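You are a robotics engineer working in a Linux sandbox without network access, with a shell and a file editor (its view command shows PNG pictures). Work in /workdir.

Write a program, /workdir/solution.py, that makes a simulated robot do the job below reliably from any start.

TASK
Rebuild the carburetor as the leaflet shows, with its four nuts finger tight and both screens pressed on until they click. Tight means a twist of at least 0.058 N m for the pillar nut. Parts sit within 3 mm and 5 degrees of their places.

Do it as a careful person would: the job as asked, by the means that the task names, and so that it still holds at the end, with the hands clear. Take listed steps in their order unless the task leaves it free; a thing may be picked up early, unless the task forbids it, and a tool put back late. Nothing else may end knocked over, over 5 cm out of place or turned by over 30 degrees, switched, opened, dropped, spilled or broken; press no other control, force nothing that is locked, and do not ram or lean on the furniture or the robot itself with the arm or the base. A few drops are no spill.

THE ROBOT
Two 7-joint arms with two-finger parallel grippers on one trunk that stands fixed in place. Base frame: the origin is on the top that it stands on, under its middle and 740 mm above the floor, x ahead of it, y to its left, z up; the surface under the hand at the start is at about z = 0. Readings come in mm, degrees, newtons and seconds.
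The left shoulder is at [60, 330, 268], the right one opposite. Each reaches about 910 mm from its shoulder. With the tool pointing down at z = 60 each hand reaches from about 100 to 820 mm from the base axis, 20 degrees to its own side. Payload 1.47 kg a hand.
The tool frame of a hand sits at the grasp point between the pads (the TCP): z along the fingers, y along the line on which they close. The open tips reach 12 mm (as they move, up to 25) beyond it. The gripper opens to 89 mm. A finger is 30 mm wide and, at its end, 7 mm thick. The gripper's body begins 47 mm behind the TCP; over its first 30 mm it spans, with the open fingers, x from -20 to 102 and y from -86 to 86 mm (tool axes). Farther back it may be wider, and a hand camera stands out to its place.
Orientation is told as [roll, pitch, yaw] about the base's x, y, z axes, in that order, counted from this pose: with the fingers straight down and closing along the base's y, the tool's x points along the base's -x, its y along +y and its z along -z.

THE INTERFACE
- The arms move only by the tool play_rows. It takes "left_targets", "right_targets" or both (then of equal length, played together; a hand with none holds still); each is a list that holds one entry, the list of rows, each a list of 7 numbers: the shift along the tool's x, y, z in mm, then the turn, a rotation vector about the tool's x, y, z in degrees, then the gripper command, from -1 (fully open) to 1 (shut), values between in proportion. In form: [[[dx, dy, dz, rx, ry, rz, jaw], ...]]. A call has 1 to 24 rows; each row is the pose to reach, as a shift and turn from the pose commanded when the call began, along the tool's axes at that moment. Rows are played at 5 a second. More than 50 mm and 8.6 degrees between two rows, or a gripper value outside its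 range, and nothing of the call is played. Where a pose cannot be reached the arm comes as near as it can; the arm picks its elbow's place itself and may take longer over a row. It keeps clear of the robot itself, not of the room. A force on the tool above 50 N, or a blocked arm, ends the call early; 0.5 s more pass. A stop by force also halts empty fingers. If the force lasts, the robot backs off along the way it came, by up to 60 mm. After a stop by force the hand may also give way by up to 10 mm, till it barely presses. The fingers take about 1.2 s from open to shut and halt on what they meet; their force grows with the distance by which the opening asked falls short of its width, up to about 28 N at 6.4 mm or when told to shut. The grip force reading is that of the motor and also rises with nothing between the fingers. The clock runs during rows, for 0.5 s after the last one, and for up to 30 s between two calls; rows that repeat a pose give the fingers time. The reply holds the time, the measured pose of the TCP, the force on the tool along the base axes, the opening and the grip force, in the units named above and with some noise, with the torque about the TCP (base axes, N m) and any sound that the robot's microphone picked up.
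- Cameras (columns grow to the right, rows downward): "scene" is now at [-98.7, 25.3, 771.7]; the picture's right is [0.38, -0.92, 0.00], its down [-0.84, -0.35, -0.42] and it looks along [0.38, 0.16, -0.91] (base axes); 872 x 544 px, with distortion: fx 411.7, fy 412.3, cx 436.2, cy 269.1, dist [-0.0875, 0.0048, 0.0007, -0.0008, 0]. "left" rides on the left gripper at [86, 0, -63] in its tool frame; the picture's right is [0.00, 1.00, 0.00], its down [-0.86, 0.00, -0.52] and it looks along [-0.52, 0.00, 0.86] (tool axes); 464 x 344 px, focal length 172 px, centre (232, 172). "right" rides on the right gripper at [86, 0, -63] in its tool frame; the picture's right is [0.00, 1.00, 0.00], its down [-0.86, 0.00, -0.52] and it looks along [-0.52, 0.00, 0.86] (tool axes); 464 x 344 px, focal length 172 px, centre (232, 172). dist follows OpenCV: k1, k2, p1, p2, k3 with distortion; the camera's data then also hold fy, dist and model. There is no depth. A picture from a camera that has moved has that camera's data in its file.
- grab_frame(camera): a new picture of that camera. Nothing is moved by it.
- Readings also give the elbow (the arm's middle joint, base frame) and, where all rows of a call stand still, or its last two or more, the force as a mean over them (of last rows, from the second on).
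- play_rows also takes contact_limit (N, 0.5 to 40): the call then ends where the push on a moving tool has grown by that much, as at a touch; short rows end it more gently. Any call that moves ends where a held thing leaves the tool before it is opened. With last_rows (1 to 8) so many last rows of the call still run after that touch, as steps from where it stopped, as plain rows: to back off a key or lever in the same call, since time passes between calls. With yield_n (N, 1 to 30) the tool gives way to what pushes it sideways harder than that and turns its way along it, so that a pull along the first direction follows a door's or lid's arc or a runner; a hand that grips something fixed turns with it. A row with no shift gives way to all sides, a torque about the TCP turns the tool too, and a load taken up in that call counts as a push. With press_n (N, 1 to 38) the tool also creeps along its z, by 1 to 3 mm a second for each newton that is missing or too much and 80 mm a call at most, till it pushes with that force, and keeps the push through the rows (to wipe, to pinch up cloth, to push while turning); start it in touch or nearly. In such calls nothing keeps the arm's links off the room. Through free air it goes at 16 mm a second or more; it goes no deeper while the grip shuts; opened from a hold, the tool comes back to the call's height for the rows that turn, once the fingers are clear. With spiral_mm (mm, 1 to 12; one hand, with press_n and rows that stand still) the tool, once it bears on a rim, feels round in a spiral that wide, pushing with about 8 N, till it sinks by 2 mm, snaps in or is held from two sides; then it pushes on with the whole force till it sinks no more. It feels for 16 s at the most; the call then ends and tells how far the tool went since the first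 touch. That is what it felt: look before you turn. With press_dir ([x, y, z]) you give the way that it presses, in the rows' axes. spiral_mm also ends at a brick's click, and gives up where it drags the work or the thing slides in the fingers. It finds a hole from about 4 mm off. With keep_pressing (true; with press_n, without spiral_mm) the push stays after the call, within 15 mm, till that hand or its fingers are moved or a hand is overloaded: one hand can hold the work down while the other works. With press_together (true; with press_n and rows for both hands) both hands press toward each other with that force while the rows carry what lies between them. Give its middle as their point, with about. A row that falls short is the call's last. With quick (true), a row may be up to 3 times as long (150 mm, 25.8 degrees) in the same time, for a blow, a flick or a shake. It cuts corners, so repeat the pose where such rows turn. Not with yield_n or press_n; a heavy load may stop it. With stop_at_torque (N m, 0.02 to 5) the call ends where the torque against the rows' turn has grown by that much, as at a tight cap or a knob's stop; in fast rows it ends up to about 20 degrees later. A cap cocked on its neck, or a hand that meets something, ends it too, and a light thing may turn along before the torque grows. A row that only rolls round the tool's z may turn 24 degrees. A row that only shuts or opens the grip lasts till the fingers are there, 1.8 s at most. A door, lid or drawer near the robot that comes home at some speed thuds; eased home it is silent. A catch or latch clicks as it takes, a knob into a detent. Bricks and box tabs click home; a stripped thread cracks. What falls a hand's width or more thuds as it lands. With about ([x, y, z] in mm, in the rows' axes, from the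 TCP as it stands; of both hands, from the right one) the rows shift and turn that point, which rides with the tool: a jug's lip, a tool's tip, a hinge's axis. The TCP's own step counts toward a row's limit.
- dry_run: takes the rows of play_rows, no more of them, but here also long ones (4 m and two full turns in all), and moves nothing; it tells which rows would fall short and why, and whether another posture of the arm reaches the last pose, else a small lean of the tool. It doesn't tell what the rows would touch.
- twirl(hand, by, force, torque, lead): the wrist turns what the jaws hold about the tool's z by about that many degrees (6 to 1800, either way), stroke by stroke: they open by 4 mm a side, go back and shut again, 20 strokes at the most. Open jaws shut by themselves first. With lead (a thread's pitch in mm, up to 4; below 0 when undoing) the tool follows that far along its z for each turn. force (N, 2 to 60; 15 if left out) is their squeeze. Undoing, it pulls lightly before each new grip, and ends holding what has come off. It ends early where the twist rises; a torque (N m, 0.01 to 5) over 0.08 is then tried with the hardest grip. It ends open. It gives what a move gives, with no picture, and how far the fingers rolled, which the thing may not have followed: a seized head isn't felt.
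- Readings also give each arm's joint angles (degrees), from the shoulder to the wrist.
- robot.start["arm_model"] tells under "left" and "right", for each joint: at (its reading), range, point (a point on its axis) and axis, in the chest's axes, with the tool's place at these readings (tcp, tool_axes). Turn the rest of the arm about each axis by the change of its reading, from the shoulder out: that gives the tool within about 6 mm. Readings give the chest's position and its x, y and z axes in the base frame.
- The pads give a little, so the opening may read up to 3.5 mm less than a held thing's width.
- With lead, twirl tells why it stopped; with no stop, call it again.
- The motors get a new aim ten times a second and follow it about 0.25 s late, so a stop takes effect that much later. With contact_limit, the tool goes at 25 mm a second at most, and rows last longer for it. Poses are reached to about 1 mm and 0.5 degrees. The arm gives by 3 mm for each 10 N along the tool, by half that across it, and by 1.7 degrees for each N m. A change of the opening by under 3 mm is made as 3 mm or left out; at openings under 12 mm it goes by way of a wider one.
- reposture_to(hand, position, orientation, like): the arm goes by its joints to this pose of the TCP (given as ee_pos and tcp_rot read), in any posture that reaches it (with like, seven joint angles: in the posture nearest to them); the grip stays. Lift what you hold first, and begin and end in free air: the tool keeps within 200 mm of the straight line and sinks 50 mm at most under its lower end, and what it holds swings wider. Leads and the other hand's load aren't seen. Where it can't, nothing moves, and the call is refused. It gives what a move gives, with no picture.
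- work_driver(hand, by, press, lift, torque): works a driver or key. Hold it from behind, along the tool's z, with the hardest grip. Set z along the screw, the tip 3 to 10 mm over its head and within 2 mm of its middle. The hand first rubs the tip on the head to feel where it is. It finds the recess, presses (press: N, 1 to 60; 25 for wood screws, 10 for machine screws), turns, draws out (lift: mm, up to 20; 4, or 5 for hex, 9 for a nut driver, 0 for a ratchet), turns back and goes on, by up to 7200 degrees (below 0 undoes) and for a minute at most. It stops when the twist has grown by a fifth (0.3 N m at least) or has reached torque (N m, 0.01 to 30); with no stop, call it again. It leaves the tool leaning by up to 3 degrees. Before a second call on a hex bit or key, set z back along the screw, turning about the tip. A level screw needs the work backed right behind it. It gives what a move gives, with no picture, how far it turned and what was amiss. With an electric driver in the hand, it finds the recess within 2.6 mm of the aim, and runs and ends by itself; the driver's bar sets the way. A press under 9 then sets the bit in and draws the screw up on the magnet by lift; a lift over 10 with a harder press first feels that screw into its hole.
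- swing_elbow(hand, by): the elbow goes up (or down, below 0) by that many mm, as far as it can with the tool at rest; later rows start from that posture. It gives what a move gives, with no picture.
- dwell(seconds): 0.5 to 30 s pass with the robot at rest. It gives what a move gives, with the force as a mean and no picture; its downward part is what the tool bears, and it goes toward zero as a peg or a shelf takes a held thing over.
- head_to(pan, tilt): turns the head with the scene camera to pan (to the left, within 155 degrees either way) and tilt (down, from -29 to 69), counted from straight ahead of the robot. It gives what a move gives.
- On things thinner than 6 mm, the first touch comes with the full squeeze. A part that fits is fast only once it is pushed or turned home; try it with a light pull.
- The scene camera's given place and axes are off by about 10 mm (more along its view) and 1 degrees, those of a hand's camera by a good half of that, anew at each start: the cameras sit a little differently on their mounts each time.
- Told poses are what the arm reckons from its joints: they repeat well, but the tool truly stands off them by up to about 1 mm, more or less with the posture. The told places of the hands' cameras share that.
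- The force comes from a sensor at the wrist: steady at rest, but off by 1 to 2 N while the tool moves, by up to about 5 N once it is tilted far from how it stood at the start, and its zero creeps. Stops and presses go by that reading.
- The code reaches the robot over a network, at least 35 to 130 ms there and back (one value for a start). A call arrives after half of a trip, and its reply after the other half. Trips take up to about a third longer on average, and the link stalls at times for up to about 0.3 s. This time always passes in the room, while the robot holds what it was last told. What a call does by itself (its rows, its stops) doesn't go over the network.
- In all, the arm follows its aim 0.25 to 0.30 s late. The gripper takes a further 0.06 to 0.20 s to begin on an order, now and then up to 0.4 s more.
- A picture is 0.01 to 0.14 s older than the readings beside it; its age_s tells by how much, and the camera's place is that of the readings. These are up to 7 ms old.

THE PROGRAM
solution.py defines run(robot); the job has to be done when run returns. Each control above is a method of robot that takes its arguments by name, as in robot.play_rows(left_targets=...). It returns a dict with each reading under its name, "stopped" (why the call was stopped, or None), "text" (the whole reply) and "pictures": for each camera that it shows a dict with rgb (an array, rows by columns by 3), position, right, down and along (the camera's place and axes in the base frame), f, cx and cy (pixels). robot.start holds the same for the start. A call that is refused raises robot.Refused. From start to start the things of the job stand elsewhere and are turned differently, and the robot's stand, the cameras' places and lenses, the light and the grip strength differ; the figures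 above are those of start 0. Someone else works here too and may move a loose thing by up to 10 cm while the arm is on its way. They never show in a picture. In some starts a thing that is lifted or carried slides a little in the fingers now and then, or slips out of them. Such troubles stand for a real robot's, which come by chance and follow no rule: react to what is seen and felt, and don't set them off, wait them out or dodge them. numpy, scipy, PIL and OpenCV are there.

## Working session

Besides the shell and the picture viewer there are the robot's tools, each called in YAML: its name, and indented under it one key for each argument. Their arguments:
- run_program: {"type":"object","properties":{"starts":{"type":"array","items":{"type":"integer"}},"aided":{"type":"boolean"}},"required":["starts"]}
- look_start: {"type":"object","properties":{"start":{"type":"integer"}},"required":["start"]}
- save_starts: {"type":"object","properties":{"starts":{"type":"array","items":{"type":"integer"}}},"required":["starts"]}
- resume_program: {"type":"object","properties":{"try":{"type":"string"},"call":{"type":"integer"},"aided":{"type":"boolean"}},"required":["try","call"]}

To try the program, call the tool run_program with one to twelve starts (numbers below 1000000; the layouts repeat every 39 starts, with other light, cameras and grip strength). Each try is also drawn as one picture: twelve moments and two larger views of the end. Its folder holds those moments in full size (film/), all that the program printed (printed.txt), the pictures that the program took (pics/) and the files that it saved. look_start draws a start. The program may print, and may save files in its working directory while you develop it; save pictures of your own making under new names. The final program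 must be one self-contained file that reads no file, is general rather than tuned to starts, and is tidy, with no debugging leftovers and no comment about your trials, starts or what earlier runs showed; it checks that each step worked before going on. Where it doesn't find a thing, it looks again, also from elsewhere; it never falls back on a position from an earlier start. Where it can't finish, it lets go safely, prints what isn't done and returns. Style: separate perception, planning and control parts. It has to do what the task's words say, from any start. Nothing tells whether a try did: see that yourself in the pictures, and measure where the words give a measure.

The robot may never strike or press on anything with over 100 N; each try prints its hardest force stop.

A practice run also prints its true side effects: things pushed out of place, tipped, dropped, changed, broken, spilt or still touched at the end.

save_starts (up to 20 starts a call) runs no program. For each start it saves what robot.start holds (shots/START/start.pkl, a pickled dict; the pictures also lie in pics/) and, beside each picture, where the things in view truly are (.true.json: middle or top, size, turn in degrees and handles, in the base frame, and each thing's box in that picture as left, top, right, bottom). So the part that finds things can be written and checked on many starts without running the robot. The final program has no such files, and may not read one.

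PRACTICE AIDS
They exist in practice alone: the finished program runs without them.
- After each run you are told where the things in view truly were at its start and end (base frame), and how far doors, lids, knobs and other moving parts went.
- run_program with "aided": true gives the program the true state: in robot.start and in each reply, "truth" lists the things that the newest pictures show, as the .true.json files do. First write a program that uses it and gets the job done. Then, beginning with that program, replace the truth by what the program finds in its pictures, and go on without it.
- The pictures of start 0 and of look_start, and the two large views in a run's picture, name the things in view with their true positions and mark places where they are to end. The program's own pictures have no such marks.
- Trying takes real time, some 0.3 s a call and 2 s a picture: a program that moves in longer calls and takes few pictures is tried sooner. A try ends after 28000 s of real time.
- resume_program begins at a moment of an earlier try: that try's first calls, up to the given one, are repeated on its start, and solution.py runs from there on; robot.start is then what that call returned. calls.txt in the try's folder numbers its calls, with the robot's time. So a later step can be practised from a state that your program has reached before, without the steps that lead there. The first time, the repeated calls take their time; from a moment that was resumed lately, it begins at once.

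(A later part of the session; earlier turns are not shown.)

```bash
cd /workdir/dev; cat p4_plan.py
```

```text
# ======================================================================================
# Planning
# ======================================================================================

def about_z(a):
    c, s, o = np.cos(a), np.sin(a), np.zeros_like(a)
    return np.stack([c, -s, o, s, c, o, o, o, o + 1], -1).reshape(*np.shape(a), 3, 3)


def about_y(a):
    c, s, o = np.cos(a), np.sin(a), np.zeros_like(a)
    return np.stack([c, o, s, o, o + 1, o, -s, o, c], -1).reshape(*np.shape(a), 3, 3)


def strain(margin, ample, least):
    """A cost that is 0 where a margin is ample, 1 where it is least and endless below that."""
    return np.where(margin < least, np.inf, (np.maximum(ample - margin, 0) / (ample - least)) ** 2)


class Chain:
    """The kinematics of a seven-joint arm whose joint axes are upright and level by turns."""

    def __init__(self, model, chest):
        points, axes = np.array(model["point"], float), unit(np.array(model["axis"], float))
        tool = pose_of(model["tcp"], np.array(model["tool_axes"]).T)
        for k in reversed(range(7)):
            undo = shift(*points[k]) @ turn(*(-model["at"][k] * axes[k])) @ shift(*-points[k])
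            points[k:], axes[k:], tool = carry(undo, points[k:]), axes[k:] @ undo[:3, :3].T, undo @ tool
        self.limits, self.signs = np.array(model["range"], float), np.sign(axes.sum(1))
        self.shoulder, self.tool_axes = points[0] + chest, tool[:3, :3]
        self.upper, self.fore, self.hand = points[3] - points[0], points[4] - points[3], tool[:3, 3] - points[4]

    def bones(self, postures):
        """The elbow, the forearm's knee, the wrist and the flange for each posture."""
        q = np.radians(postures * self.signs).T
        upper = about_z(q[0]) @ about_y(q[1]) @ about_z(q[2])
        fore = upper @ about_y(q[3])
        hand = fore @ about_z(q[4]) @ about_y(q[5])
        elbow = self.shoulder + upper @ self.upper
        wrist = elbow + fore @ self.fore
        return elbow, elbow + fore @ (self.fore * [1, 0, 0.3]), wrist, wrist + hand @ (self.hand * [1, 0, 0.2])

    def postures(self, pose):
        """Joint angles that bring the tool to a pose, for many angles of the last joint."""
        last = np.radians(np.arange(-171.0, 172, 3))
        hand = pose[:3, :3] @ self.tool_axes.T @ about_z(-last)
        to_wrist = pose[:3, 3] - hand @ self.hand - self.shoulder
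        upper, fore = np.linalg.norm(self.upper), np.linalg.norm(self.fore)
        found = []
        with np.errstate(invalid="ignore", divide="ignore"):
            bend = np.arccos(((to_wrist ** 2).sum(1) - upper ** 2 - fore ** 2) / (2 * upper * fore))
            bend += np.arctan2(*self.upper[::2]) - np.arctan2(*self.fore[::2])
            way, way_in_fore = unit(to_wrist), unit(self.upper @ about_y(bend) + self.fore)
            hinge = hand[:, :, 1]
            along = (way * hinge).sum(1, keepdims=True)
            first = unit(way - along * hinge)
            cosine = way_in_fore[:, 2:] / np.sqrt(1 - along ** 2)
            for side in (1, -1):
                z = cosine * first + side * np.sqrt(1 - cosine ** 2) * np.cross(hinge, first)
                y = unit(np.cross(z, way)) * np.sign(way_in_fore[:, :1])
                forearm = np.stack([np.cross(y, z), y, z], -1)
                u, w = forearm @ about_y(-bend), np.swapaxes(forearm, 1, 2) @ hand
                s = np.where(u[:, 2, 0] < 0, 1, -1)
                found.append(np.c_[np.arctan2(s * u[:, 1, 2], s * u[:, 0, 2]), s * np.arccos(u[:, 2, 2]),
                                   np.arctan2(s * u[:, 2, 1], -s * u[:, 2, 0]), bend,
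                                   np.arctan2(-w[:, 0, 1], w[:, 1, 1]), np.arctan2(-w[:, 2, 0], w[:, 2, 2]), last])
        found = np.degrees(np.vstack(found)) * self.signs
        return found[((found > self.limits[:, 0]) & (found < self.limits[:, 1])).all(1)]

    def awkwardness(self, postures):
        """A cost for joints near their limits, an outstretched arm and an elbow that hangs sideways."""
        elbow, _, wrist, _ = self.bones(postures)
        margins = np.minimum(postures - self.limits[:, 0], self.limits[:, 1] - postures)
        cost = 2 * strain(margins, np.array([20, 15, 15, 13, 15, 15, 30]), 3.5).sum(1)
        cost += 3 * strain(postures[:, 3], 55, 28) + 3 * strain(-np.abs(postures[:, 4]), -50, -100)
        normal = unit(np.cross(elbow - self.shoulder, wrist - self.shoulder))
        sag = np.degrees(np.arcsin(np.abs(normal[:, 2])))
        return np.where(elbow[:, 2] < self.shoulder[2] + 20, np.inf, cost + 4 * strain(-sag, 0, -45))

    def bearing(self, pose):
        return np.degrees(np.arctan2(*(pose[:2, 3] - self.shoulder[:2])[::-1]))

    def radius(self, pose):
        return np.linalg.norm(pose[:2, 3] - self.shoulder[:2])

    def place(self, radius, bearing, z):
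        return np.r_[self.shoulder[:2] + carry(turn(z=bearing), (radius, 0, 0))[:2], z]


WORK_REACH = np.array([300, 410])


class Room:
    """Where things are, and what the arms must keep clear of."""

    def __init__(self, chains, body):
        pole = [Drum(52, 0, 60), Box((-60, -27, 0), (30, 27, 340)), Box((-160, -35, 300), (10, 35, 850))]
        column = [Drum(64, 0, 15), Drum(54, 0, 200), Drum(62, 200, 330)]
        self.pole = Thing(Shape(pole), np.eye(4))
        self.columns = {chain: Thing(Shape(column), shift(*chain.shoulder[:2])) for chain in chains}
        self.idle_arms = {chain: Thing(Shape([Drum(128, 205, 620)]), shift(*chain.shoulder[:2])) for chain in chains}
        self.body = Thing(BODY_BLOCK, body)
        wall, next_station = Box((385, -2000, 0), (500, 2000, 1000)), Box((-90, -1400, 0), (400, -560, 190))
        self.bench = Thing(Shape([wall, next_station, Box((-90, -620, 0), (400, -415, 75))]), raised(body, -DECK))
        self.leaflet = Thing(Shape([Box((0, -330, 0), (60, 330, 320))]), body @ shift(222, -35, -DECK) @ LEAFLET_LEAN)
        self.things = []

    def count(self, kind):
        return sum(thing.kind is kind for thing in self.things)

    def work_area(self):
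        """The middle of the place where the parts are laid out."""
        return self.body.pose[:2, 3] + (30, 15)

    def screens(self):
        """Boxes that hide what lies behind them, each with the way into its frame."""
        return [(inverse(self.body.pose), Box((-52, -74, -DECK), (92, 74, -3))),
                (np.eye(4), Box((-40, -25, 0), (28, 25, 330))),
                *((inverse(column.pose), Box((-45, -45, 0), (45, 45, 300))) for column in self.columns.values())]

    def is_bench(self, points):
        """Which level places a loose part may lie on."""
        local, places = carry(inverse(self.body.pose), points), points * [1, 1, 0] + [0, 0, 10]
        free = (local[..., 1] > -405) & (local[..., 0] < 360) & (points[..., 0] > 15)
        free &= (np.abs(local[..., 0] - 18) > 69) | (np.abs(local[..., 1]) > 89)
        free &= (local[..., 0] < 235) | (np.abs(carry(inverse(self.leaflet.pose), places)[..., 1]) > 205)
        for thing in [self.pole, *self.columns.values()]:
            free &= thing.distance(places) > 6
        return free

    def bench_cells(self, middle, reach):
        """Places spread over the bench within a reach, or two, of a middle, at the height of a small part."""
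        cells = Chart(middle - reach, middle + reach, 25).points(25).reshape(-1, 3)
        return cells[self.is_bench(cells) & (np.abs(cells[:, :2] - middle) <= reach).all(1)]

    def robot_itself(self, chain):
        return [self.pole, *self.columns.values(), *(idle for c, idle in self.idle_arms.items() if c is not chain)]

    def hand_cost(self, chain, poses, skin, ample=14.0, least=0.3, leave_out=None):
        """For each pose of a hand with that skin, a cost for the things that it comes near."""
        points = carry(poses, skin)
        cost = np.where(points[..., 2].min(1) < max(least, 0.6), np.inf, 0.0)
        itself = self.robot_itself(chain)
        for thing in [*itself, self.body, self.bench, self.leaflet, *self.things]:
            near = (thing.distance(poses[:, :3, 3]) < 165 + ample) & (cost < np.inf)
            if near.any() and thing is not leave_out:
                local = carry(inverse(thing.pose), points[near])
                near_points = np.linalg.norm(local, axis=-1) < thing.shape.span + ample + 8
                room = np.full(near_points.shape, np.inf)
                for solid in thing.shape.solids:
                    room[near_points] = solid.distance(local[near_points])
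                    cost[near] += 3 * strain(room.min(1) - 8 * (thing in itself), ample, least)
        return cost

    def cramped(self, chain, poses, skin):
        """Which poses leave the hand too little room for moving fast."""
        return self.hand_cost(chain, np.asarray(poses), skin, 15, 14) == np.inf

    def arm_cost(self, chain, postures, pose):
        """For each posture, a cost for what the arm's links come near, its own shoulder included."""
        bones = np.array(chain.bones(postures))
        points = np.concatenate([bones[:-1] + share * np.diff(bones, axis=0) for share in (0.25, 0.5, 0.75, 1)])
        others = [thing for thing in self.robot_itself(chain) if thing is not self.columns[chain]]
        room = np.min([thing.distance(points) for thing in [*others, self.body, self.bench, self.leaflet]], axis=(0, 1))
        room = np.minimum(room, points[..., 2].min(0) - 25)
        housing = chain.shoulder + about_z(np.radians(postures[:, 0] * chain.signs[0])) @ [0, 78 * chain.signs[0], 0]
        balls = [(bones[2], 50), (bones[3], 42), (carry(pose, (0, 0, -110)), 55), (carry(pose, (80, 0, -80)), 30)]
        own = [self.columns[chain].distance(middle) - radius for middle, radius in balls[:2]]
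        own += [np.linalg.norm(middle - housing, axis=1) - 52 - radius for middle, radius in balls]
        return 3 * strain(room, 110, 55) + 3 * strain(np.min(own, axis=0), 35, 2)

    def best_posture(self, chain, pose):
        """The best posture for a pose and its cost, which is endless if there is none."""
        postures = chain.postures(pose)
        cost = chain.awkwardness(postures)
        postures, cost = postures[cost < np.inf], cost[cost < np.inf]
        if not len(postures):
            return None, np.inf
        cost += self.arm_cost(chain, postures, pose)
        return postures[cost.argmin()], cost.min()


def effort(a, b, pitch, angle):
    """How many steps of that length or angle lead from one pose to another."""
    return max(np.linalg.norm(b[:3, 3] - a[:3, 3]) / pitch, np.linalg.norm(rotation_vector(b @ inverse(a))) / angle)


TALLEST_PART = 52.0


def plan_way(room, chain, start, posture, goal, goal_posture, skin, low=False):
    """Poses that swing round the arm's foot to a goal and rise where something is in the way.

    The hand turns the way that its last joint allows. A low way stays near the bench for as long as it can.
    """
    sweep = wrap(chain.bearing(goal) - chain.bearing(start))
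    swing = sweep - chain.signs[6] * ((0 if goal_posture is None else goal_posture[6]) - posture[6])
    swing += wrap(heading(goal) - heading(start) - swing)
    unswung, radii, heights = turn(z=-swing) @ goal, (chain.radius(start), chain.radius(goal)), (start[2, 3], goal[2, 3])
    best = np.inf, None

    def height(share):
        from_top = share if heights[0] > heights[1] else 1 - share
        return min(heights) + (not low) * np.ptp(heights) * (1 - from_top ** 2)

    for detour, bulge in enumerate((0, 70, -70, 140, -140)):
        if best[0] <= 2 + detour:
            break
        length = np.hypot(abs(radii[1] - radii[0]) + 2 * abs(bulge), np.radians(sweep) * max(radii))
        shares = np.linspace(0, 1, 2 + int(max(length / 22, abs(swing) / 15, effort(start, unswung, np.inf, 12))))
        way = np.array([pose_of(
            chain.place(np.interp(s, (0, 1), radii) + bulge * np.sin(np.pi * s), chain.bearing(start) + s * sweep, height(s)),
            (turn(z=s * swing) @ between(start, unswung, s))[:3, :3]) for s in shares])
        way[:, 2, 3] += np.maximum(TALLEST_PART + 6 - carry(way, skin)[..., 2].min(1), 0)
        blocked = np.arange(len(way))
        while len(blocked) and way[:, 2, 3].max() < 400:
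            blocked = blocked[room.cramped(chain, way[blocked], skin)]
            way[blocked, 2, 3] += 18
        ticks = np.arange(len(way))
        way[:, 2, 3] = (way[:, 2, 3] - 35 * np.maximum(np.abs(ticks - ticks[:, None]) - 1, 0)).max(1)
        cost = max(min(room.best_posture(chain, pose)[1], 30) for pose in way[::2])
        cost += 50 * len(blocked) + detour + max(way[:, 2, 3].max() - max(*heights, 220), 0) / 40
        best = min(best, (cost, way), key=lambda pair: pair[0])
    return [*best[1], goal]


def thinned(way, count):
    return [way[k] for k in np.unique(np.linspace(0, len(way) - 1, count).round().astype(int))]


LOOKING_GAP = 30.0


def viewpoint(room, chain, pose):
    """The posture in which the hand can look from a pose, or None."""
    posture, cost = room.best_posture(chain, pose)
    return posture if cost < 2 and room.hand_cost(chain, pose[None], hand_skin(LOOKING_GAP), 40, 16)[0] < np.inf else None


def plan_calibration(room, chain):
    """Poses, with their postures, that show the body to a hand's camera from well apart."""
    middle, stops = room.body.pose @ shift(20), []
    for swing, along, aside, height in ((-120, -30, 0, 72), (-60, -10, 50, 95), (0, -40, -50, 80),
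                                        (60, 10, -20, 110), (120, -35, 45, 75)):
        pose = hand_at(*middle[:2, 3], DECK + height, chain.bearing(middle) + swing) @ shift(along, aside)
        for outward in (0, 20, -20, 40, -40):
            moved = nudged(pose, np.r_[outward * unit(middle[:2, 3] - chain.shoulder[:2]), 0, 0, 0, 0])
            posture = viewpoint(room, chain, moved)
            if posture is not None:
                stops.append((moved, posture))
                break
    return stops


def plan_survey(room, chains, view, cells, need, height=185.0, most=28):
    """For each arm, poses and postures that together show the cells with the needed pixels a square mm."""
    if not len(cells):
        return {chain: [] for chain in chains}
    low, high = cells.min(0) - 60, cells.max(0) + 61
    places = [(x, y) for x in np.arange(max(low[0], 140), max(high[0], 141), 60) for y in np.arange(low[1], high[1], 60)]
    poses = [hand_at(x, y, height, yaw) for x, y in places for yaw in range(0, 360, 45)]
    walls = [room.body, room.pole, *room.columns.values()]
    gains = np.zeros((len(poses), len(cells)), np.float32)
    for pose, gain in zip(poses, gains):
        camera = pose @ CAMERA_MOUNT
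        points, way = carry(inverse(camera), cells), unit(camera[:3, 3] - cells)
        uv = view.pixels(points)
        seen = np.flatnonzero(((uv > 25) & (uv < view.size - 25)).all(1) & (way[:, 2] > 0.66))
        rays = (cells[seen] + way[seen] * np.array([15, 40, 70, 100, 130, 170])[:, None, None]).reshape(-1, 3)
        seen = seen[np.min([wall.distance(rays) for wall in walls], axis=0).reshape(6, -1).min(0) > 3]
        gain[seen] = np.minimum(view.focal[0] ** 2 * (camera[2, 3] - cells[seen, 2]) / points[seen, 2] ** 3, need / 2.2)
    need, tours, worth = np.full(len(cells), need, np.float32), {chain: [] for chain in chains}, None
    while sum(map(len, tours.values())) < most:
        if worth is None:
            worth = np.minimum(gains, need).sum(1)
        k = worth.argmax()
        if worth[k] < max(0.3, 0.004 * len(cells)):
            break
        for chain in sorted(chains, key=lambda c: np.linalg.norm(poses[k][:2, 3] - c.shoulder[:2])):
            posture = viewpoint(room, chain, poses[k])
            if posture is not None and abs(posture[6]) < 140:
                tours[chain].append((poses[k], posture))
                need, worth = np.maximum(need - gains[k], 0), None
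                break
        gains[k] = 0
        if worth is not None:
            worth[k] = 0
    return tours


def in_short_order(stops, pose, posture):
    """The stops in an order that wastes little travel."""
    def length(order):
        way = [(pose, posture), *order]
        return sum(max(apart(a, b) / ROW_SHIFT, abs(p[6] - q[6]) / ROW_TURN) for (a, p), (b, q) in zip(way, way[1:]))

    while True:
        turned = [stops[:i] + stops[i:j][::-1] + stops[j:] for j in range(len(stops) + 1) for i in range(j - 1)]
        best = min(turned, key=length, default=stops)
        if length(best) > length(stops) - 0.1:
            return stops
        stops = best


@dataclass(frozen=True)
class Hold:
    """How a kind of part is held. Heights count from its foot."""
    width: float          # between the pads
    zone: tuple           # the heights between which the pads can bear on it
    tips: float           # the height of the fingertips when it is held from above
    yaws: tuple = tuple(range(0, 360, 15))
    floor: float = 0.0    # the fingertips must stay above this
    along: float = 0.0
    squeeze: float = 99.0
    narrowest: float = 0.0  # the least width, where it depends on how the part lies

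    def fits(self, gap):
        return (self.narrowest or self.width) - 5.5 < gap < self.width + 2.5


HOLDS = {CHOKE: Hold(37.5, (1, 25), 13),
         BOOSTER: Hold(37.5, (1, 23), 12, (0, 15, 30, 150, 165, 180, 195, 210, 330, 345)),
         EMULSION: Hold(10, (34, 48), 32),
         JET: Hold(8, (15, 28), 16),
         FLOAT: Hold(28, (3, 23), 14, (0, 180)),
         SPRING: Hold(15, (1, 20), 10.5),
         PLUNGER: Hold(10.6, (26, 36), 26.5, floor=12),
         COVER: Hold(22, (7, 23), 9, (0, 180), floor=6, along=21),
         TRUMPET: Hold(48.5, (33, 36), 22, floor=5),
         NUT: Hold(12, (5, 46), 35, tuple(range(0, 360, 60))),
         SCREEN: Hold(56, (1, 11), 2.5, squeeze=4.5)}
FALLEN_HOLDS = {**HOLDS,
                BOOSTER: Hold(46, (1, 23), 12, narrowest=37.5),
                FLOAT: Hold(66, (3, 22), 14),
                NUT: Hold(13.8, (20, 46), 35, narrowest=12)}
SPARE_GAP = 13.0


@dataclass(frozen=True, eq=False)
class Seat:
    """Where a part goes on the body. The heights are those of its foot."""
    kind: Kind
    at: tuple
    home: float
    enters: float = 0.0   # where it meets the rim, or the studs
    hover: float = STUD_TOP + 9
    yaw: float = 0.0
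    proud: float = 0.0    # how far over its home it stays until it is fastened

    @property
    def rests(self):
        return self.home + self.proud

    @property
    def let_go(self):
        """The height at which the hand lets go: where the part rests, or where the fingertips come near the body."""
        return max(self.rests, 1.5 - HOLDS[self.kind].tips)

    @property
    def bottoms_out(self):
        return self.let_go == self.rests

    @property
    def deepest(self):
        """The height down to which the hand feels its way."""
        return self.let_go - 2.5 * self.bottoms_out

    @property
    def deep_enough(self):
        return self.let_go + (3.5 if self.bottoms_out else 2)

    def pose(self, body, z):
        return body @ shift(*self.at, z) @ turn(z=self.yaw)


FEELING_PATTERN = [np.eye(4), *(turn(z=a) @ shift(r) @ turn(z=-a) for r, angles in (
    (1.2, (0, 180, 60, 240, 120, 300)), (2.3, range(15, 360, 36))) for a in angles)]
BELL_TOP = COVER_THICK + 36
DOME_TOP = BELL_TOP + 17
NUT_HEIGHT = 49.0
FINGER_TIGHT = 0.1    # N m
STEPS = [[Seat(CHOKE, at, -51) for at in BARRELS],
         [Seat(BOOSTER, at, -25) for at in BARRELS],
         [Seat(EMULSION, at, -49) for at in MAIN_WELLS],
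         [Seat(JET, at, -29) for at in IDLE_WELLS],
         [Seat(FLOAT, CHAMBER, -35, yaw=90)],
         [Seat(SPRING, PUMP_WELL, -44)],
         [Seat(PLUNGER, PUMP_WELL, -24)],
         [Seat(COVER, (0, 0), 0, STUD_TOP, STUD_TOP + 14)],
         [Seat(TRUMPET, at, COVER_THICK, STUD_TOP, 33) for at in BARRELS],
         [Seat(NUT, at, COVER_THICK + FLANGE_THICK, STUD_TOP, 40, proud=5) for at in STUDS],
         [Seat(SCREEN, at, BELL_TOP - 8, BELL_TOP, 66, proud=1) for at in BARRELS]]


@dataclass(eq=False)
class Transfer:
    """One way to take a part from where it is to a goal."""
    cost: float
    chain: Chain
    part: Thing
    hold: Hold
    grip: np.ndarray      # the tool's pose in the part's frame
    pick_posture: np.ndarray
    goal: np.ndarray      # the part's pose at the end
    goal_posture: np.ndarray

    @property
    def grasp(self):
        return self.part.pose @ self.grip

    @property
    def end(self):
        return self.goal @ self.grip


def grips_from_above(hold):
    """Poses of the tool in a part's frame, each with a cost."""
    return [(hand_at(hold.along, 0, hold.tips + tip_reach(hold.width), yaw), 0.0) for yaw in hold.yaws]


def slanted_grips(hold, yaws, slants, rests):
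    """Grips that lean round the closing axis and keep the fingertips off the bench in each resting pose."""
    line = np.arange(hold.zone[0], hold.zone[1] + 0.1, 0.5)
    across, up = (grid.ravel() for grid in np.meshgrid(np.arange(-20, 20.1, 1), np.arange(-8, hold.zone[1] + 14, 1)))
    grips = []
    for yaw in yaws:
        for slant in slants:
            axes = hand_at(hold.along, 0, 0, yaw) @ turn(y=slant)
            tips = carry(shift(hold.along) @ turn(z=yaw), np.c_[across, 0 * up, up])
            corners = tips + np.array([-15.5, 15.5])[:, None, None] * axes[:3, 0]
            clear = (corners[..., 2].min(0) > hold.floor + 1.5) | (hold.floor == 0)
            for rest in rests:
                clear &= (carry(rest, corners)[..., 2].min(0) > 1.4) & ((rest @ axes)[2, 2] < -0.3)
            on_pad = (np.c_[0 * line + hold.along, 0 * line, line] - tips[:, None]) @ axes[:3, :3]
            bears = (np.abs(on_pad[..., 0]) < 14) & (on_pad[..., 2] < -1) & (on_pad[..., 2] > -24)
            length = bears.sum(1) / 2
            margin = np.minimum(15 - np.abs(on_pad[..., 0]), -on_pad[..., 2]).max(1)
            cost = 2 * strain(length, min(10, np.ptp(line)), 1.5) + 2 * strain(margin, 7, 1.2) + abs(slant) / 40
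            cost = np.where(clear, cost - up / 100 + np.abs(across) / 100, np.inf)
            for side in (across < -6, np.abs(across) <= 6, across > 6):
                k = np.where(side, cost, np.inf).argmin()
                if side[k] and cost[k] < np.inf:
                    grips.append((pose_of(tips[k], axes[:3, :3]) @ shift(z=-tip_reach(hold.width)), cost[k] + 0.5))
    return grips


def plan_transfers(room, chains, part, hold, grips, goals, most=24):
    """The ways to take a part to one of some poses, best first. chains gives a cost for the use of each arm."""
    skin, known, found = hand_skin(hold.width + SPARE_GAP), {}, []

    def reach(chain, pose, back):
        key = chain, (pose.round(2) + 0.0).tobytes()
        if key not in known:
            posture, cost = room.best_posture(chain, pose)
            if cost < np.inf:
                corridor = np.array([pose @ shift(z=-d) for d in (0, back / 2, back)])
                cost += room.hand_cost(chain, corridor, skin, leave_out=part).max()
            if cost < np.inf:
                cost += room.best_posture(chain, corridor[-1])[1] / 2
            known[key] = posture, cost
        return known[key]

    for chain, extra in chains.items():
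        picks = [(grip, cost, *reach(chain, part.pose @ grip, 80)) for grip, cost in grips]
        for grip, grip_cost, posture, cost in sorted(picks, key=lambda pick: pick[1] + pick[3])[:most]:
            for goal, goal_cost in goals if cost < np.inf else ():
                end_posture, end_cost = reach(chain, goal @ grip, 40)
                if end_cost < np.inf:
                    total = extra + grip_cost + cost + goal_cost + end_cost + abs(end_posture[6] - posture[6]) / 240
                    found.append(Transfer(total, chain, part, hold, grip, posture, goal, end_posture))
    return sorted(found, key=lambda transfer: transfer.cost)


def free_spots(room, part, near, count=4):
    """Open places on the bench, each with a cost, where a part can be put down and taken again from above."""
    cells = room.bench_cells(room.body.pose[:2, 3] + (0, 20), np.array([210, 380])) * [1, 1, 0] + [0, 0, 5]
    others = [room.body, room.pole, room.leaflet, room.bench, *(thing for thing in room.things if thing is not part)]
    free = np.min([thing.distance(cells) - 45 * (thing.kind is None) for thing in others], axis=0) - part.shape.radius
    radii = np.array([np.linalg.norm(cells[:, :2] - chain.shoulder[:2], axis=1) for chain in room.columns])
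    cost = 4 * strain(free, 45, 4) + 3 * strain(radii.min(0), 290, 230) + 3 * strain(-radii.min(0), -560, -660)
    cost += np.linalg.norm(cells[:, :2] - near, axis=1) / 200
    spots = []
    while len(spots) < count and cost.min() < np.inf:
        k = cost.argmin()
        spots.append((shift(*cells[k, :2]), cost[k]))
        cost[np.linalg.norm(cells - cells[k], axis=1) < 90] = np.inf
    return spots


def open_goals(room, part, rest, near=None):
    """Poses, each with a cost, in which a part can be put down to rest like that."""
    spots = free_spots(room, part, part.pose[:2, 3] if near is None else near)
    return [(spot @ turn(z=yaw) @ rest, cost) for spot, cost in spots for yaw in range(0, 360, 45)]


def plan_move_aside(room, chains, part):
    """The ways to take an upright part that can't be had from above to an open spot."""
    hold = HOLDS[part.kind]
    grips = slanted_grips(hold, hold.yaws, (0, 15, -15, 28, -28, 40, -40), [np.eye(4)])
    return plan_transfers(room, chains, part, hold, grips, open_goals(room, part, shift(-hold.along)), 8)


def plan_righting(room, chains, part):
    """The ways to stand up a part that lies on its side, or to lay down one that stands on its head."""
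    hold, on_side = FALLEN_HOLDS[part.kind], lean(part.pose) > 45
    rest = np.eye(4) if on_side else part.shape.resting(*part.kind.falls[0])
    lying = part.pose if on_side else rest
    across = lying[:3, :3].T @ np.cross(UP, lying[:3, 2])
    yaws = np.degrees(np.arctan2(across[1], across[0])) + np.array([90, -90])
    slants = np.outer((1, -1), np.array([28, 36, 45, 54, 62]) + 90 * (not on_side)).ravel()
    grips = slanted_grips(hold, yaws, slants, [part.pose, rest])
    return plan_transfers(room, chains, part, hold, grips, open_goals(room, part, rest), 8)
```

```bash
cd /workdir/dev; cat p5_arm.py p6_crew.py
```

```text
# ======================================================================================
# Control
# ======================================================================================

ROW_SHIFT, ROW_TURN, ROWS_A_CALL = 48.0, 7.4, 24


class Setback(Exception):
    """A step did not work as it should."""


class Lost(Setback):
    """A part is no longer where it was thought to be."""

    def __init__(self, part, near, what):
        super().__init__(f"the {part.kind.name} {what}")
        self.part, self.near = part, np.array(near[:2])


@dataclass
class Load:
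    """A part between the fingers."""
    part: Thing
    pose: np.ndarray      # in the tool frame
    width: float


class Arm:
    """One arm with its gripper and its camera."""

    def __init__(self, robot, side):
        self.robot, self.side = robot, side
        self.chain = Chain(robot.start["arm_model"][side], np.array(robot.start["chest position"], float))
        self.mount, self.white, self.load = CAMERA_MOUNT, np.zeros(3), None
        self.read(robot.start)
        self.jaw = 1 - 2 * min(self.gap / FULL_GAP, 1.0)

    def read(self, reply, ordered=None):
        """Takes in a reply. The measured pose scatters round the commanded one, so that is only eased toward it."""
        reading = {name: np.array(reply[f"{self.side}_{name}"], float)
                   for name in ("ee_pos", "tcp_rot", "ft_force", "ft_torque", "finger_gap", "joint angles")}
        axes = Rotation.from_euler("xyz", reading["tcp_rot"], degrees=True).as_matrix()
        self.pose = pose_of(reading["ee_pos"], axes) @ HAND_DOWN
        on_track = ordered is not None and not reply["stopped"] and effort(ordered, self.pose, 3, 1.5) < 1
        self.commanded = between(ordered, self.pose, 0.3) if on_track else self.pose
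        self.force, self.torque = reading["ft_force"], reading["ft_torque"]
        self.gap, self.posture = float(reading["finger_gap"]), reading["joint angles"]
        return reply

    def order(self, control, **arguments):
        try:
            return control(**arguments)
        except self.robot.Refused as refusal:
            raise Setback(f"the {self.side} arm refused: {refusal}") from refusal

    def rows(self, poses):
        steps = [inverse(self.commanded) @ pose for pose in poses]
        return {f"{self.side}_targets": [[[*map(float, np.r_[step[:3, 3], rotation_vector(step)]), float(self.jaw)]
                                          for step in steps]]}

    def play(self, poses, **options):
        reply = self.read(self.order(self.robot.play_rows, **self.rows(poses), **options), poses[-1])
        if self.load and (self.gap < self.load.width - 5 or "left the tool" in (reply["stopped"] or "")):
            load, self.load = self.load, None
            raise Lost(load.part, (self.pose @ load.pose)[:3, 3], "slipped out of the fingers")
        return reply

    def skin(self, gap=None):
        """Points all over the hand, at any opening up to the given one, and over what it holds."""
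        skin = hand_skin(round(self.gap))
        if gap is not None:
            skin = np.vstack([skin, hand_skin(round(gap))])
        return np.vstack([skin, carry(self.load.pose, self.load.part.shape.bounds.skin(12))]) if self.load else skin

    def follow(self, corners, pace=1.0, gap=None, **options):
        """Moves through corner poses, easing in and out. Returns why it was stopped, if it was."""
        if gap is not None:
            self.jaw = 1 - 2 * min(gap / FULL_GAP, 1.0)
        corners = [self.commanded, *corners]
        marks = np.cumsum([0] + [effort(a, b, ROW_SHIFT * pace, ROW_TURN) + 1e-6 for a, b in zip(corners, corners[1:])])
        calls = int(np.ceil(marks[-1] / (ROWS_A_CALL - 4)))
        count = int(np.ceil(marks[-1] / calls)) + (3 if marks[-1] > 0.3 else 1)
        strides = np.minimum(np.minimum((np.arange(count) + 1) / 2, ((count - np.arange(count)) / 3) ** 2), 1)
        for call in range(calls):
            at = marks[-1] * (call + np.cumsum(strides) / strides.sum()) / calls
            legs = np.clip(np.searchsorted(marks, at) - 1, 0, len(corners) - 2)
            poses = [between(corners[k], corners[k + 1], (s - marks[k]) / (marks[k + 1] - marks[k]))
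                     for k, s in zip(legs, at)]
            if effort(self.commanded, poses[0], ROW_SHIFT, ROW_TURN) > 1:
                raise Setback(f"the {self.side} arm fell short on its way")
            stopped = self.play(poses, **options)["stopped"]
            if stopped:
                return stopped
        return None

    def move(self, *corners, within=3.0, **options):
        """Moves through free air to the last of some poses."""
        for way in (corners, corners[-1:]):
            stopped = self.follow(way, **options)
            if stopped:
                raise Setback(f"the {self.side} arm was stopped: {stopped}")
            if effort(self.pose, corners[-1], within, max(1.0, within / 2)) < 1:
                return
            if effort(self.pose, corners[-1], 40, 15) > 1:
                break
        if effort(self.pose, corners[-1], max(within, 3.0), 2.0) > 1:
            note("short", self.pose[:3, 3] - corners[-1][:3, 3], rotation_vector(self.pose @ inverse(corners[-1])), self.posture)
            raise Setback(f"the {self.side} arm fell short of its aim")

    def rise(self, by, pace=0.4):
        self.move(raised(self.commanded, by), pace=pace)

    def set_gap(self, gap):
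        self.jaw = 1 - 2 * np.clip(gap / FULL_GAP, 0, 1)
        self.play([self.commanded])

    def let_go(self, spare=9.0):
        width, self.load = self.load.width, None
        self.set_gap(width + spare)

    def feel(self, *corners, limit=4.0, pace=0.04):
        """Moves slowly through some poses. Returns whether a touch ended it."""
        return self.follow(corners, pace, contact_limit=limit) is not None

    def twirl(self, by, torque):
        """Turns a nut clockwise. Returns whether the twist rose to that torque."""
        self.load = None
        reply = self.read(self.order(self.robot.twirl, hand=self.side, by=by, force=15, torque=torque, lead=0.8))
        self.jaw = 1 - 2 * self.gap / FULL_GAP
        note("  twirl", reply["text"][reply["text"].find("fingers rolled"):].replace("\n", " | ")[:200])
        return "rose to the torque" in (reply["stopped"] or "")

    def press(self, force):
        """Pushes along the fingers with that force. Returns whether something was heard to snap home."""
        return bool(self.play([self.commanded] * 8, press_n=force).get("heard"))

    def reaches(self, *poses):
        try:
            text = self.robot.dry_run(**self.rows(poses))["text"]
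        except self.robot.Refused:
            return False
        if "every row is in reach" not in text:
            note("  dry run:", text.replace("\n", " | ")[:230])
        return "every row is in reach" in text

    def look(self, screens=()):
        picture = self.robot.grab_frame(camera=self.side)["pictures"][self.side]
        told = np.array([picture["right"], picture["down"], picture["along"]], float).T
        tool = pose_of(self.pose[:3, 3], Rotation.from_matrix(told @ CAMERA_MOUNT[:3, :3].T).as_matrix())
        view = View(picture, tool @ self.mount, tool, self.gap)
        view.white, view.screens = self.white, [*view.screens, *screens]
        return view


class Crew:
    """Moves the two arms about the room, one at a time, and looks for things with their cameras."""

    def __init__(self, robot):
        self.robot, self.working = robot, None
        self.arms = [Arm(robot, side) for side in ("left", "right")]
        self.room = Room([arm.chain for arm in self.arms], self.find_body())
        self.hands, self.misses = [], []

    def find_body(self):
        """The body's rough pose, from the first pictures or else from others of the head."""
        def spot(picture):
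            axes = np.array([picture["right"], picture["down"], picture["along"]], float).T
            return spot_body(View(picture, pose_of(picture["position"], axes)))

        spots = [spot(picture) for picture in self.robot.start["pictures"].values()]
        for pan in (0, 35, -35, 70):
            if max(score for _, score in spots) > 0.75:
                break
            self.robot.head_to(pan=pan, tilt=60)
            spots.append(spot(self.robot.grab_frame(camera="scene")["pictures"]["scene"]))
        pose, score = max(spots, key=lambda spot: spot[1])
        if score < 0.55:
            raise Setback("the carburetor's body is nowhere to be seen")
        return shift(*pose[:2, 3], DECK) @ turn(z=heading(pose))

    def call(self, arm):
        """Makes room for an arm by parking the other one."""
        if self.working is not arm:
            self.park(*[other for other in self.arms if other is not arm])
            self.working = arm

    def park(self, arm):
        """Swings an arm out to its own side."""
        bearing = 65 * np.sign(arm.chain.shoulder[1])
        yaw = bearing + np.clip(wrap(heading(arm.pose) - arm.chain.bearing(arm.pose)), -100, 100)
        pose = hand_at(*arm.chain.place(440, bearing, 320), yaw)
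        self.steer(arm, pose, self.room.best_posture(arm.chain, pose)[0], within=30)

    def travel(self, arm, goal, posture, gap=None, within=3.0):
        self.call(arm)
        self.steer(arm, goal, posture, gap, within)

    def steer(self, arm, goal, posture, gap=None, within=3.0):
        """Takes a hand round all things to a goal, slowly where it starts or ends among them."""
        way = plan_way(self.room, arm.chain, arm.pose, arm.posture, goal, posture, arm.skin(gap), low=bool(arm.load))
        tight_start, tight_end = self.room.cramped(arm.chain, [arm.pose, goal], arm.skin(gap))
        if tight_start:
            arm.move(way[0], pace=0.3)
        arm.move(*way[:len(way) - tight_end], within=min(within, 2) if tight_end else within, gap=gap,
                 pace=0.6 if arm.load else 1.0)
        if tight_end and arm.feel(goal, pace=1.0):
            raise Setback(f"the {arm.side} hand met something on its way down")

    def look(self, arm):
        return arm.look(self.room.screens())

    def look_from(self, arm, stops):
        """Views from some poses, or from as near to them as the hand gets."""
        views = []
        for pose, posture in in_short_order(stops, arm.pose, arm.posture):
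            try:
                self.travel(arm, pose, posture, LOOKING_GAP, within=15)
            except Setback as setback:
                print(f"Setback: {setback}.")
            views.append(self.look(arm))
        return views

    def plan_views(self, cells, need, height=185.0):
        lens = View(self.robot.start["pictures"]["left"], np.eye(4))
        return plan_survey(self.room, [arm.chain for arm in self.hands], lens, cells, need, height)

    def look_at(self, cells, need, heights=(185.0,)):
        """Views that show some places with the needed detail, from the lowest height that gives several."""
        for height in heights:
            tours = self.plan_views(cells, need, height)
            if sum(map(len, tours.values())) > 1:
                break
        arms = sorted(self.hands, key=lambda arm: arm is not self.working)
        return [view for arm in arms for view in self.look_from(arm, tours[arm.chain])]

    def survey(self):
        """Calibrates the hands' cameras on the body and finds all things round it."""
        room, views = self.room, []
        stops = {arm: plan_calibration(room, arm.chain) for arm in self.arms}
        self.hands = [arm for arm in self.arms if len(stops[arm]) >= 4]
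        middle = room.work_area()
        tours = self.plan_views(room.bench_cells(middle, WORK_REACH), 1.3)
        for arm in self.hands:
            close = self.look_from(arm, stops[arm])
            arm.mount, room.body.pose, fit = calibrate(close, room.body.pose)
            arm.white[:] = deck_white(close, room.body.pose)
            note("calibrated", arm.side, len(close), fit, room.body.pose[:2, 3], heading(room.body.pose), len(tours[arm.chain]))
            views += close + self.look_from(arm, tours[arm.chain])
        room.leaflet = Thing(LEAFLET, find_leaflet(views, room.body.pose))
        room.things = take_stock(views, middle - WORK_REACH - 30, middle + WORK_REACH + 30, room.is_bench)
        note("found", len(room.things))
        for kind in PARTS:
            while room.count(kind) < kind.count and self.follow_up(kind, views, middle, WORK_REACH, []):
                pass

    def seek(self, kind, near):
        """Looks for one more part of a kind, in ever wider circles round a place."""
        room, views, tried = self.room, [], []
        for middle, reach in ((near, 110), (near, 250), (room.work_area(), WORK_REACH + 70)):
            views += self.look_at(room.bench_cells(middle, reach), 1.1)
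            if self.follow_up(kind, views, middle, reach, tried):
                return
        raise Setback(f"a {kind.name} is nowhere to be seen")

    def follow_up(self, kind, views, middle, reach, tried):
        """Looks closely where some views hint at a part of a kind. Returns whether that found one."""
        def doubt(at):
            return sum(other is kind and np.hypot(*(at - place)) < 10 for other, place in self.misses)

        room, found = self.room, []
        hints = suspects(views, middle - reach - 40, middle + reach + 40, room.is_bench, kind, room.things)
        hints = [(score - 0.1 * doubt(at), at) for score, at in hints if all(np.hypot(*(at - other)) > 12 for other in tried)]
        for _, at in sorted(hints, key=lambda hint: -hint[0])[:3]:
            tried.append(at)
            close = self.look_at(np.array([[*at, kind.level / 2]]), 3.3, (85.0, 130.0, 185.0))
            score, part = recognise(close or best_views(views, (*at, 10)), kind, at, room.things)
            found.append((score - 0.03 * doubt(at), part))
            if found[-1][0] > 0.42:
                break
        score, part = max(found, key=lambda fit: fit[0], default=(0.0, None))
        if score < (0.3 if kind in (JET, SPRING) else 0.36):
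            return False
        note("FOUND", kind.name, part.middle, round(lean(part.pose)), score)
        room.things.append(part)
        return True
```

```bash
cd /workdir/dev; cat p7_job.py; cat build.sh
```

```text
class Fitter:
    """Takes the parts one by one and fits them to the body."""

    def __init__(self, crew):
        self.crew, self.room = crew, crew.room
        self.placed, self.last_seen = {}, {}
        self.cover_offset = np.eye(4)
        self.attempt, self.failures = [], []

    def fit(self, seat):
        """Fills a seat and fastens the part there, starting afresh after each setback."""
        setback, setbacks = None, 0
        for _ in range(14):
            try:
                if setback:
                    self.recover(seat, setback)
                setback = None
                if seat not in self.placed:
                    self.advance(seat)
                if seat in self.placed:
                    return self.fasten(seat)
            except Setback as trouble:
                print(f"Setback: {trouble}.")
                note("SETBACK", self.crew.working.pose[:3, 3], self.crew.working.gap)
                setback, setbacks = trouble, setbacks + 1
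                if setbacks > 7:
                    break
        raise Setback(f"a {seat.kind.name} could not be fitted")

    def recover(self, seat, setback):
        """Gets the hand clear and empty, and forgets what is no longer known."""
        arm, room = self.crew.working, self.room
        if isinstance(setback, Lost):
            room.things = [thing for thing in room.things if thing is not setback.part]
            self.placed = {filled: part for filled, part in self.placed.items() if part is not setback.part}
            self.last_seen[setback.part.kind] = setback.near
        else:
            self.failures += self.attempt
        self.attempt = []
        if arm.load:
            arm.follow([raised(arm.pose, 45)], pace=0.3)
            self.put_aside(arm)
        else:
            arm.follow([arm.pose @ shift(z=-35)], pace=0.3)
        if isinstance(setback, Lost) and np.hypot(*(setback.near - seat.pose(room.body.pose, 0)[:2, 3])) < 6:
            self.inspect(seat, setback.part)

    def advance(self, seat):
        """Does what comes next for an empty seat: finds a part, stands it up, moves it aside or mounts it."""
        kind, hold, room = seat.kind, HOLDS[seat.kind], self.room
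        parts = [thing for thing in room.things if thing.kind is kind and thing not in self.placed.values()]
        if not parts or kind in self.last_seen:
            near = self.last_seen.pop(kind, room.body.pose[:2, 3])
            return self.crew.seek(kind, near)
        end = seat.pose(room.body.pose, seat.let_go)
        goals = [(end @ turn(z=yaw), 0.0) for yaw in range(0, 360, kind.period if kind.period > 60 else 15)]
        transfers = [transfer for part in parts if part.upright
                     for transfer in plan_transfers(room, self.arm_costs(seat), part, hold, grips_from_above(hold), goals)]
        transfer = self.first_workable(transfers, 14)
        if transfer:
            return self.mount(self.pick(transfer), seat, transfer)
        for part in parts:
            plan = plan_move_aside if part.upright else plan_righting
            transfer = self.first_workable(plan(room, self.arm_costs(), part))
            if transfer:
                return self.put_down(self.pick(transfer), transfer.goal, transfer.goal_posture)
        raise Lost(parts[0], parts[0].middle, "can't be reached")

    def arm_costs(self, seat=None):
        """For each arm, a cost for a change of arms and for screwing close to its own foot."""
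        def cramped(arm):
            return seat and seat.kind is NUT and arm.chain.radius(seat.pose(self.room.body.pose, 0)) < 215

        return {arm.chain: 1.5 * (arm is not self.crew.working) + 3 * bool(cramped(arm)) for arm in self.crew.hands}

    def arm_of(self, transfer):
        return next(arm for arm in self.crew.arms if arm.chain is transfer.chain)

    def first_workable(self, transfers, dearest=np.inf):
        """The best of some transfers that a dry run bears out, or None. Those like failed ones come last."""
        def likeness(transfer, others):
            return sum(transfer.chain is chain and effort(bad, pose, 8, 20) < 1
                       for chain, bad in others for pose in (transfer.grasp, transfer.end))

        refused = []
        for cost, transfer in sorted(((transfer.cost + 3 * likeness(transfer, self.failures), transfer)
                                      for transfer in transfers), key=lambda pair: pair[0]):
            if cost > dearest or len(refused) >= 10:
                break
            if likeness(transfer, refused):
                continue
            arm, grasp, end = self.arm_of(transfer), transfer.grasp, transfer.end
            self.crew.call(arm)
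            skin, above = hand_skin(transfer.hold.width + SPARE_GAP), grasp @ shift(z=-40)
            there = thinned(plan_way(self.room, arm.chain, arm.pose, arm.posture, above, transfer.pick_posture, skin), 10)
            onward = thinned(plan_way(self.room, arm.chain, raised(grasp, 50), transfer.pick_posture, raised(end, 45),
                                      transfer.goal_posture, skin, low=True), 12)
            if arm.reaches(*there, grasp, *onward, end):
                note("PLAN", transfer.part.kind.name, transfer.part.pose[:2, 3].round(), arm.side, transfer.cost, "lean", round(lean(grasp)), round(lean(end)), "to", transfer.goal[:3, 3].round())
                self.attempt = [(arm.chain, grasp)]
                return transfer
            refused.append((arm.chain, end if arm.reaches(*there, grasp) else grasp))
        return None

    def pick(self, transfer):
        """Takes a part, and returns the arm that holds it."""
        arm, part, hold = self.arm_of(transfer), transfer.part, transfer.hold
        inside = tip_reach(hold.width) - carry(inverse(transfer.grip), part.shape.bounds.skin(99))[:, 2].min()

        def before(distance):
            return part.pose @ transfer.grip @ shift(z=-distance)

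        def missed(what):
            self.crew.misses.append((part.kind, part.middle[:2]))
            self.failures += self.attempt
            return Lost(part, part.middle, what)

        self.crew.travel(arm, before(inside + 14), transfer.pick_posture, hold.width + SPARE_GAP)
        pose = locate(self.crew.look(arm), part)
        if pose is None:
            raise missed("isn't where it was")
        part.pose = pose
        arm.move(before(inside + 5), pace=0.3)
        if arm.feel(before(0), pace=0.08) and effort(arm.pose, before(0), 3, 90) > 1:
            raise missed("is blocked, or has been moved")
        held = inverse(arm.pose) @ part.pose
        held[1, 3] = 0
        arm.set_gap(hold.width - hold.squeeze)
        note(" gripped", arm.gap, LOG["reply"][arm.side + "_gripper_force"], arm.force, arm.pose[:3, 3] - before(0)[:3, 3])
        if not hold.fits(arm.gap):
            arm.set_gap(hold.width + SPARE_GAP)
            raise missed("didn't come between the fingers")
        self.room.things.remove(part)
        arm.load = Load(part, held, arm.gap)
        self.attempt = [(arm.chain, transfer.end)]
        return arm

    def put_aside(self, arm):
        """Puts what a hand holds on an open spot, the same way up as it is held."""
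        part, grip = arm.load.part, inverse(arm.load.pose)
        rest = shift(z=part.pose[2, 3]) @ pose_of(axes=part.pose[:3, :3]) if not part.upright else np.eye(4)
        goals = [(self.room.best_posture(arm.chain, goal @ grip), cost, goal)
                 for goal, cost in open_goals(self.room, part, rest, arm.pose[:2, 3])]
        (posture, _), _, goal = min(goals, key=lambda goal: goal[0][1] + goal[1])
        self.put_down(arm, goal, posture)

    def put_down(self, arm, goal, posture):
        part, end = arm.load.part, goal @ inverse(arm.load.pose)
        self.crew.travel(arm, raised(end, 14), posture)
        arm.feel(raised(end, -4), limit=3)
        part.pose = shift(*(arm.pose @ arm.load.pose)[:2, 3] - goal[:2, 3]) @ goal
        part.shape = part.kind.shape if part.upright else part.kind.shape.fallen
        note(" put down", (arm.pose @ arm.load.pose)[:3, 3] - goal[:3, 3], arm.force)
        arm.let_go(SPARE_GAP)
        self.room.things.append(part)
        arm.move(arm.pose @ shift(z=-45), pace=0.4)

    def sight_body(self, view):
        """The body's pose as this hand sees it, by the cover once that is on."""
        covered = any(seat.kind is COVER for seat in self.placed)
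        shape, offset = (COVER.shape, self.cover_offset) if covered else (BODY, np.eye(4))
        pose = refine([view], shape, self.room.body.pose @ offset, (1.5, 1.5, 0.5, 0, 0, 0.3))
        note(" site", (pose @ inverse(offset))[:3, 3] - self.room.body.pose[:3, 3], support([view], shape, pose)[0])
        return pose @ inverse(offset)

    def mount(self, arm, seat, transfer):
        """Brings the held part over its seat and feels it in."""
        kind, part, body = seat.kind, arm.load.part, self.room.body.pose
        spin, load = inverse(seat.pose(body, seat.let_go)) @ transfer.goal, arm.load

        def aim(z, offset=np.eye(4)):
            return seat.pose(body, z) @ offset @ spin @ inverse(load.pose)

        def height():
            return (inverse(body) @ arm.pose @ load.pose)[2, 3]

        self.crew.travel(arm, aim(seat.hover) @ shift(-95 * (kind is COVER)), transfer.goal_posture)
        view = self.crew.look(arm)
        seen, score = locate_in_hand(view, kind.shape, load.pose, kind.period > 60)
        note(" held", seen[:3, 3] - load.pose[:3, 3], rotation_vector(seen @ inverse(load.pose)), score, arm.gap)
        LOG["views"][-1].update(kind=kind.name, held=load.pose, role="hover")
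        load.pose = seen
        view.screens.append((inverse(view.tool @ load.pose), part.shape.bounds))
        body = self.sight_body(view)
        arm.move(aim(seat.hover), pace=0.3)
        arm.feel(aim(seat.enters + 4), pace=1.0)
        for offset in FEELING_PATTERN:
            if offset is not FEELING_PATTERN[0]:
                clear = max(height() + 1, seat.enters + 2)
                arm.move(raised(arm.commanded, clear - height()), aim(clear, offset), pace=0.1)
            before = np.inf
            while before - 0.5 > height() > seat.deep_enough:
                before = height()
                touched = arm.feel(raised(arm.commanded, seat.deepest - before), limit=6)
                note(" lowered", touched, offset[:2, 3], (inverse(seat.pose(body, 0)) @ arm.pose @ load.pose)[:3, 3], arm.force)
            if height() <= seat.deep_enough:
                break
        else:
            raise Setback(f"the {kind.name} doesn't go in")
        self.record(seat, part, spin)
        if kind is NUT:
            return
        arm.let_go()
        if not seat.bottoms_out:
            self.see_sunk(arm, load.width)
        arm.rise(42)
        view = self.crew.look(arm)
        LOG["views"][-1].update(kind=kind.name, seat=seat.pose(body, seat.home) @ spin, role="after")
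        if not shows_seated(view, kind, seat.pose(body, seat.home) @ spin):
            raise Lost(part, part.pose[:3, 3], "doesn't show in its seat")
        if kind is COVER:
            self.cover_offset = inverse(body) @ refine([view], COVER.shape, body, (1, 1, 0.2, 0, 0, 0.5))
            note(" cover offset", self.cover_offset[:3, 3], heading(self.cover_offset))

    def record(self, seat, part, spin=np.eye(4)):
        part.shape, part.pose = seat.kind.shape, seat.pose(self.room.body.pose, seat.home) @ spin
        self.room.things.append(part)
        self.placed[seat] = part
        self.last_seen.pop(seat.kind, None)

    def inspect(self, seat, part):
        """Looks whether a part that was lost right over its seat sits in it after all."""
        pose = seat.pose(self.room.body.pose, seat.home)
        views = self.crew.look_at(np.array([[*pose[:2, 3], DECK + 5]]), 3.3, (DECK + 115, DECK + 150))
        if seat.kind is not NUT and any(shows_seated(view, seat.kind, pose) for view in views):
            self.record(seat, part)

    def see_sunk(self, arm, width):
        """Makes sure that a part which was let go in its hole has sunk below the fingertips."""
        low = arm.pose
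        arm.set_gap(width - 5)
        note(" sunk?", width - arm.gap)
        if arm.gap < width - 3:
            return
        arm.set_gap(width + 9)
        arm.move(raised(low, 22), pace=0.3)
        arm.set_gap(width - 14)
        for twist in (5, -5, 0):
            if not arm.feel(raised(low, 1.2), limit=9):
                return
            arm.follow([raised(arm.pose, -1) @ turn(z=twist), raised(arm.pose, -1)], pace=0.1)
        raise Setback("a part is stuck in the mouth of its hole")

    def fasten(self, seat):
        if seat.kind is NUT:
            self.screw_down(seat)
        elif seat.kind is SCREEN:
            self.press_on(seat)

    def come_over(self, seat, height, gap):
        """Brings the handiest arm's fingertips to a height over a seat, and returns that arm."""
        at, costs, options = seat.pose(self.room.body.pose, height + tip_reach(gap))[:3, 3], self.arm_costs(seat), []
        for arm in self.crew.hands:
            for yaw in range(-180, 180, 15):
                pose = hand_at(*at, heading(arm.pose) + yaw)
                posture, cost = self.room.best_posture(arm.chain, pose)
                options.append((cost + costs[arm.chain] + abs(yaw) / 45, arm, pose, posture))
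        _, arm, pose, posture = min(options, key=lambda option: option[0])
        if arm is self.crew.working and effort(arm.pose, pose, 12, 2) < 1:
            arm.move(raised(arm.commanded, at[2] - arm.commanded[2, 3]), pace=0.3, gap=gap)
        else:
            self.crew.travel(arm, pose, posture, gap)
        return arm

    def touch_top(self, arm, reach):
        """Feels down with the fingertips. Returns the height over the body at which they meet something, or 0."""
        touched = arm.feel(raised(arm.commanded, -reach), limit=3, pace=0.06)
        return touched * (arm.pose[2, 3] - tip_reach(arm.gap) - DECK)

    def screw_down(self, seat):
        """Turns a nut until it is tight, and feels whether it has gone all the way down."""
        arm, hold, nut = self.crew.working, HOLDS[NUT], self.placed[seat]
        if not arm.load:
            arm = self.come_over(seat, seat.rests + NUT_HEIGHT + 18, hold.width + SPARE_GAP)
            if self.touch_top(arm, NUT_HEIGHT + 18 - hold.tips + 2):
                raise Setback("the fingers don't get round a pillar nut")
            arm.set_gap(0)
            if not hold.fits(arm.gap):
                raise Lost(nut, nut.pose[:3, 3], "isn't on its stud")
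        start, tight = arm.commanded, False
        for call in range(1, 6):
            tight = arm.twirl(720, FINGER_TIGHT)
            note(" after twirl", arm.pose[:3, 3] - start[:3, 3], wrap(heading(arm.pose) - heading(start)), arm.gap, arm.posture)
            if tight:
                break
            arm.follow([pose_of(raised(start, -min(call, 2))[:3, 3], arm.pose[:3, :3])])
        arm.follow([raised(arm.pose, 26)], pace=0.3)
        view = self.crew.look(arm)
        shows_seated(view, NUT, nut.pose)
        LOG["views"][-1].update(kind=NUT.name, seat=nut.pose, role="after")
        arm.set_gap(0)
        proud = self.touch_top(arm, 22) - seat.home - NUT_HEIGHT
        note(" nut proud", proud, arm.force)
        arm.follow([raised(arm.pose, 25)], pace=0.3)
        if proud < -4:
            raise Lost(nut, nut.pose[:3, 3], "isn't on its stud")
        if not tight or proud > 2.5:
            raise Setback("a pillar nut isn't screwed home")

    def press_on(self, seat):
        """Presses a screen on its dome until it snaps over the trumpet's rim."""
        arm, screen = self.come_over(seat, DOME_TOP + 18, 20), self.placed[seat]
        top = self.touch_top(arm, 24)
        note(" touched", top)
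        if not top:
            raise Lost(screen, screen.pose[:3, 3], "isn't on its trumpet")
        snapped = any(arm.press(force) for force in (14, 21, 28, 35))
        note(" pressed", snapped, arm.pose[2, 3] - tip_reach(arm.gap) - DECK, arm.force, LOG["reply"].get("heard"))
        arm.follow([raised(arm.pose, 35)], pace=0.3)
        if not snapped:
            raise Setback("a screen doesn't snap on")

    def stand_down(self):
        """Leaves the hands empty and clear of the work."""
        arm = self.crew.working
        try:
            if arm.load:
                arm.follow([raised(arm.pose, 45)], pace=0.3)
                self.put_aside(arm)
            self.crew.park(arm)
        except Setback as setback:
            print(f"Setback: {setback}.")


def run(robot):
    try:
        crew = Crew(robot)
        crew.survey()
    except Setback as setback:
        print(f"Nothing is fitted: {setback}.")
        return
    work(Fitter(crew), [seat for step in STEPS for seat in step])


def work(fitter, seats):
    """Fills the seats in their order, as far as that can be done."""
    for done, seat in enumerate(seats):
        note("checkpoint", fitter)
        try:
            fitter.fit(seat)
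        except Setback as setback:
            print(f"Stopped: {setback}. Not done: {', '.join(left.kind.name for left in seats[done:])}.")
            break
    else:
        print("The carburetor is rebuilt.")
    fitter.stand_down()
#!/bin/bash
# build.sh dev [extra.py] | final
cd /workdir/dev
if [ "$1" = final ]; then cat p[0-9]_*.py | python3 strip_notes.py > ../solution.py; else cat p[0-9]_*.py $2 hooks.py > ../solution.py; fi
python3 -m py_compile ../solution.py && wc -l ../solution.py; rm -rf ../__pycache__
```

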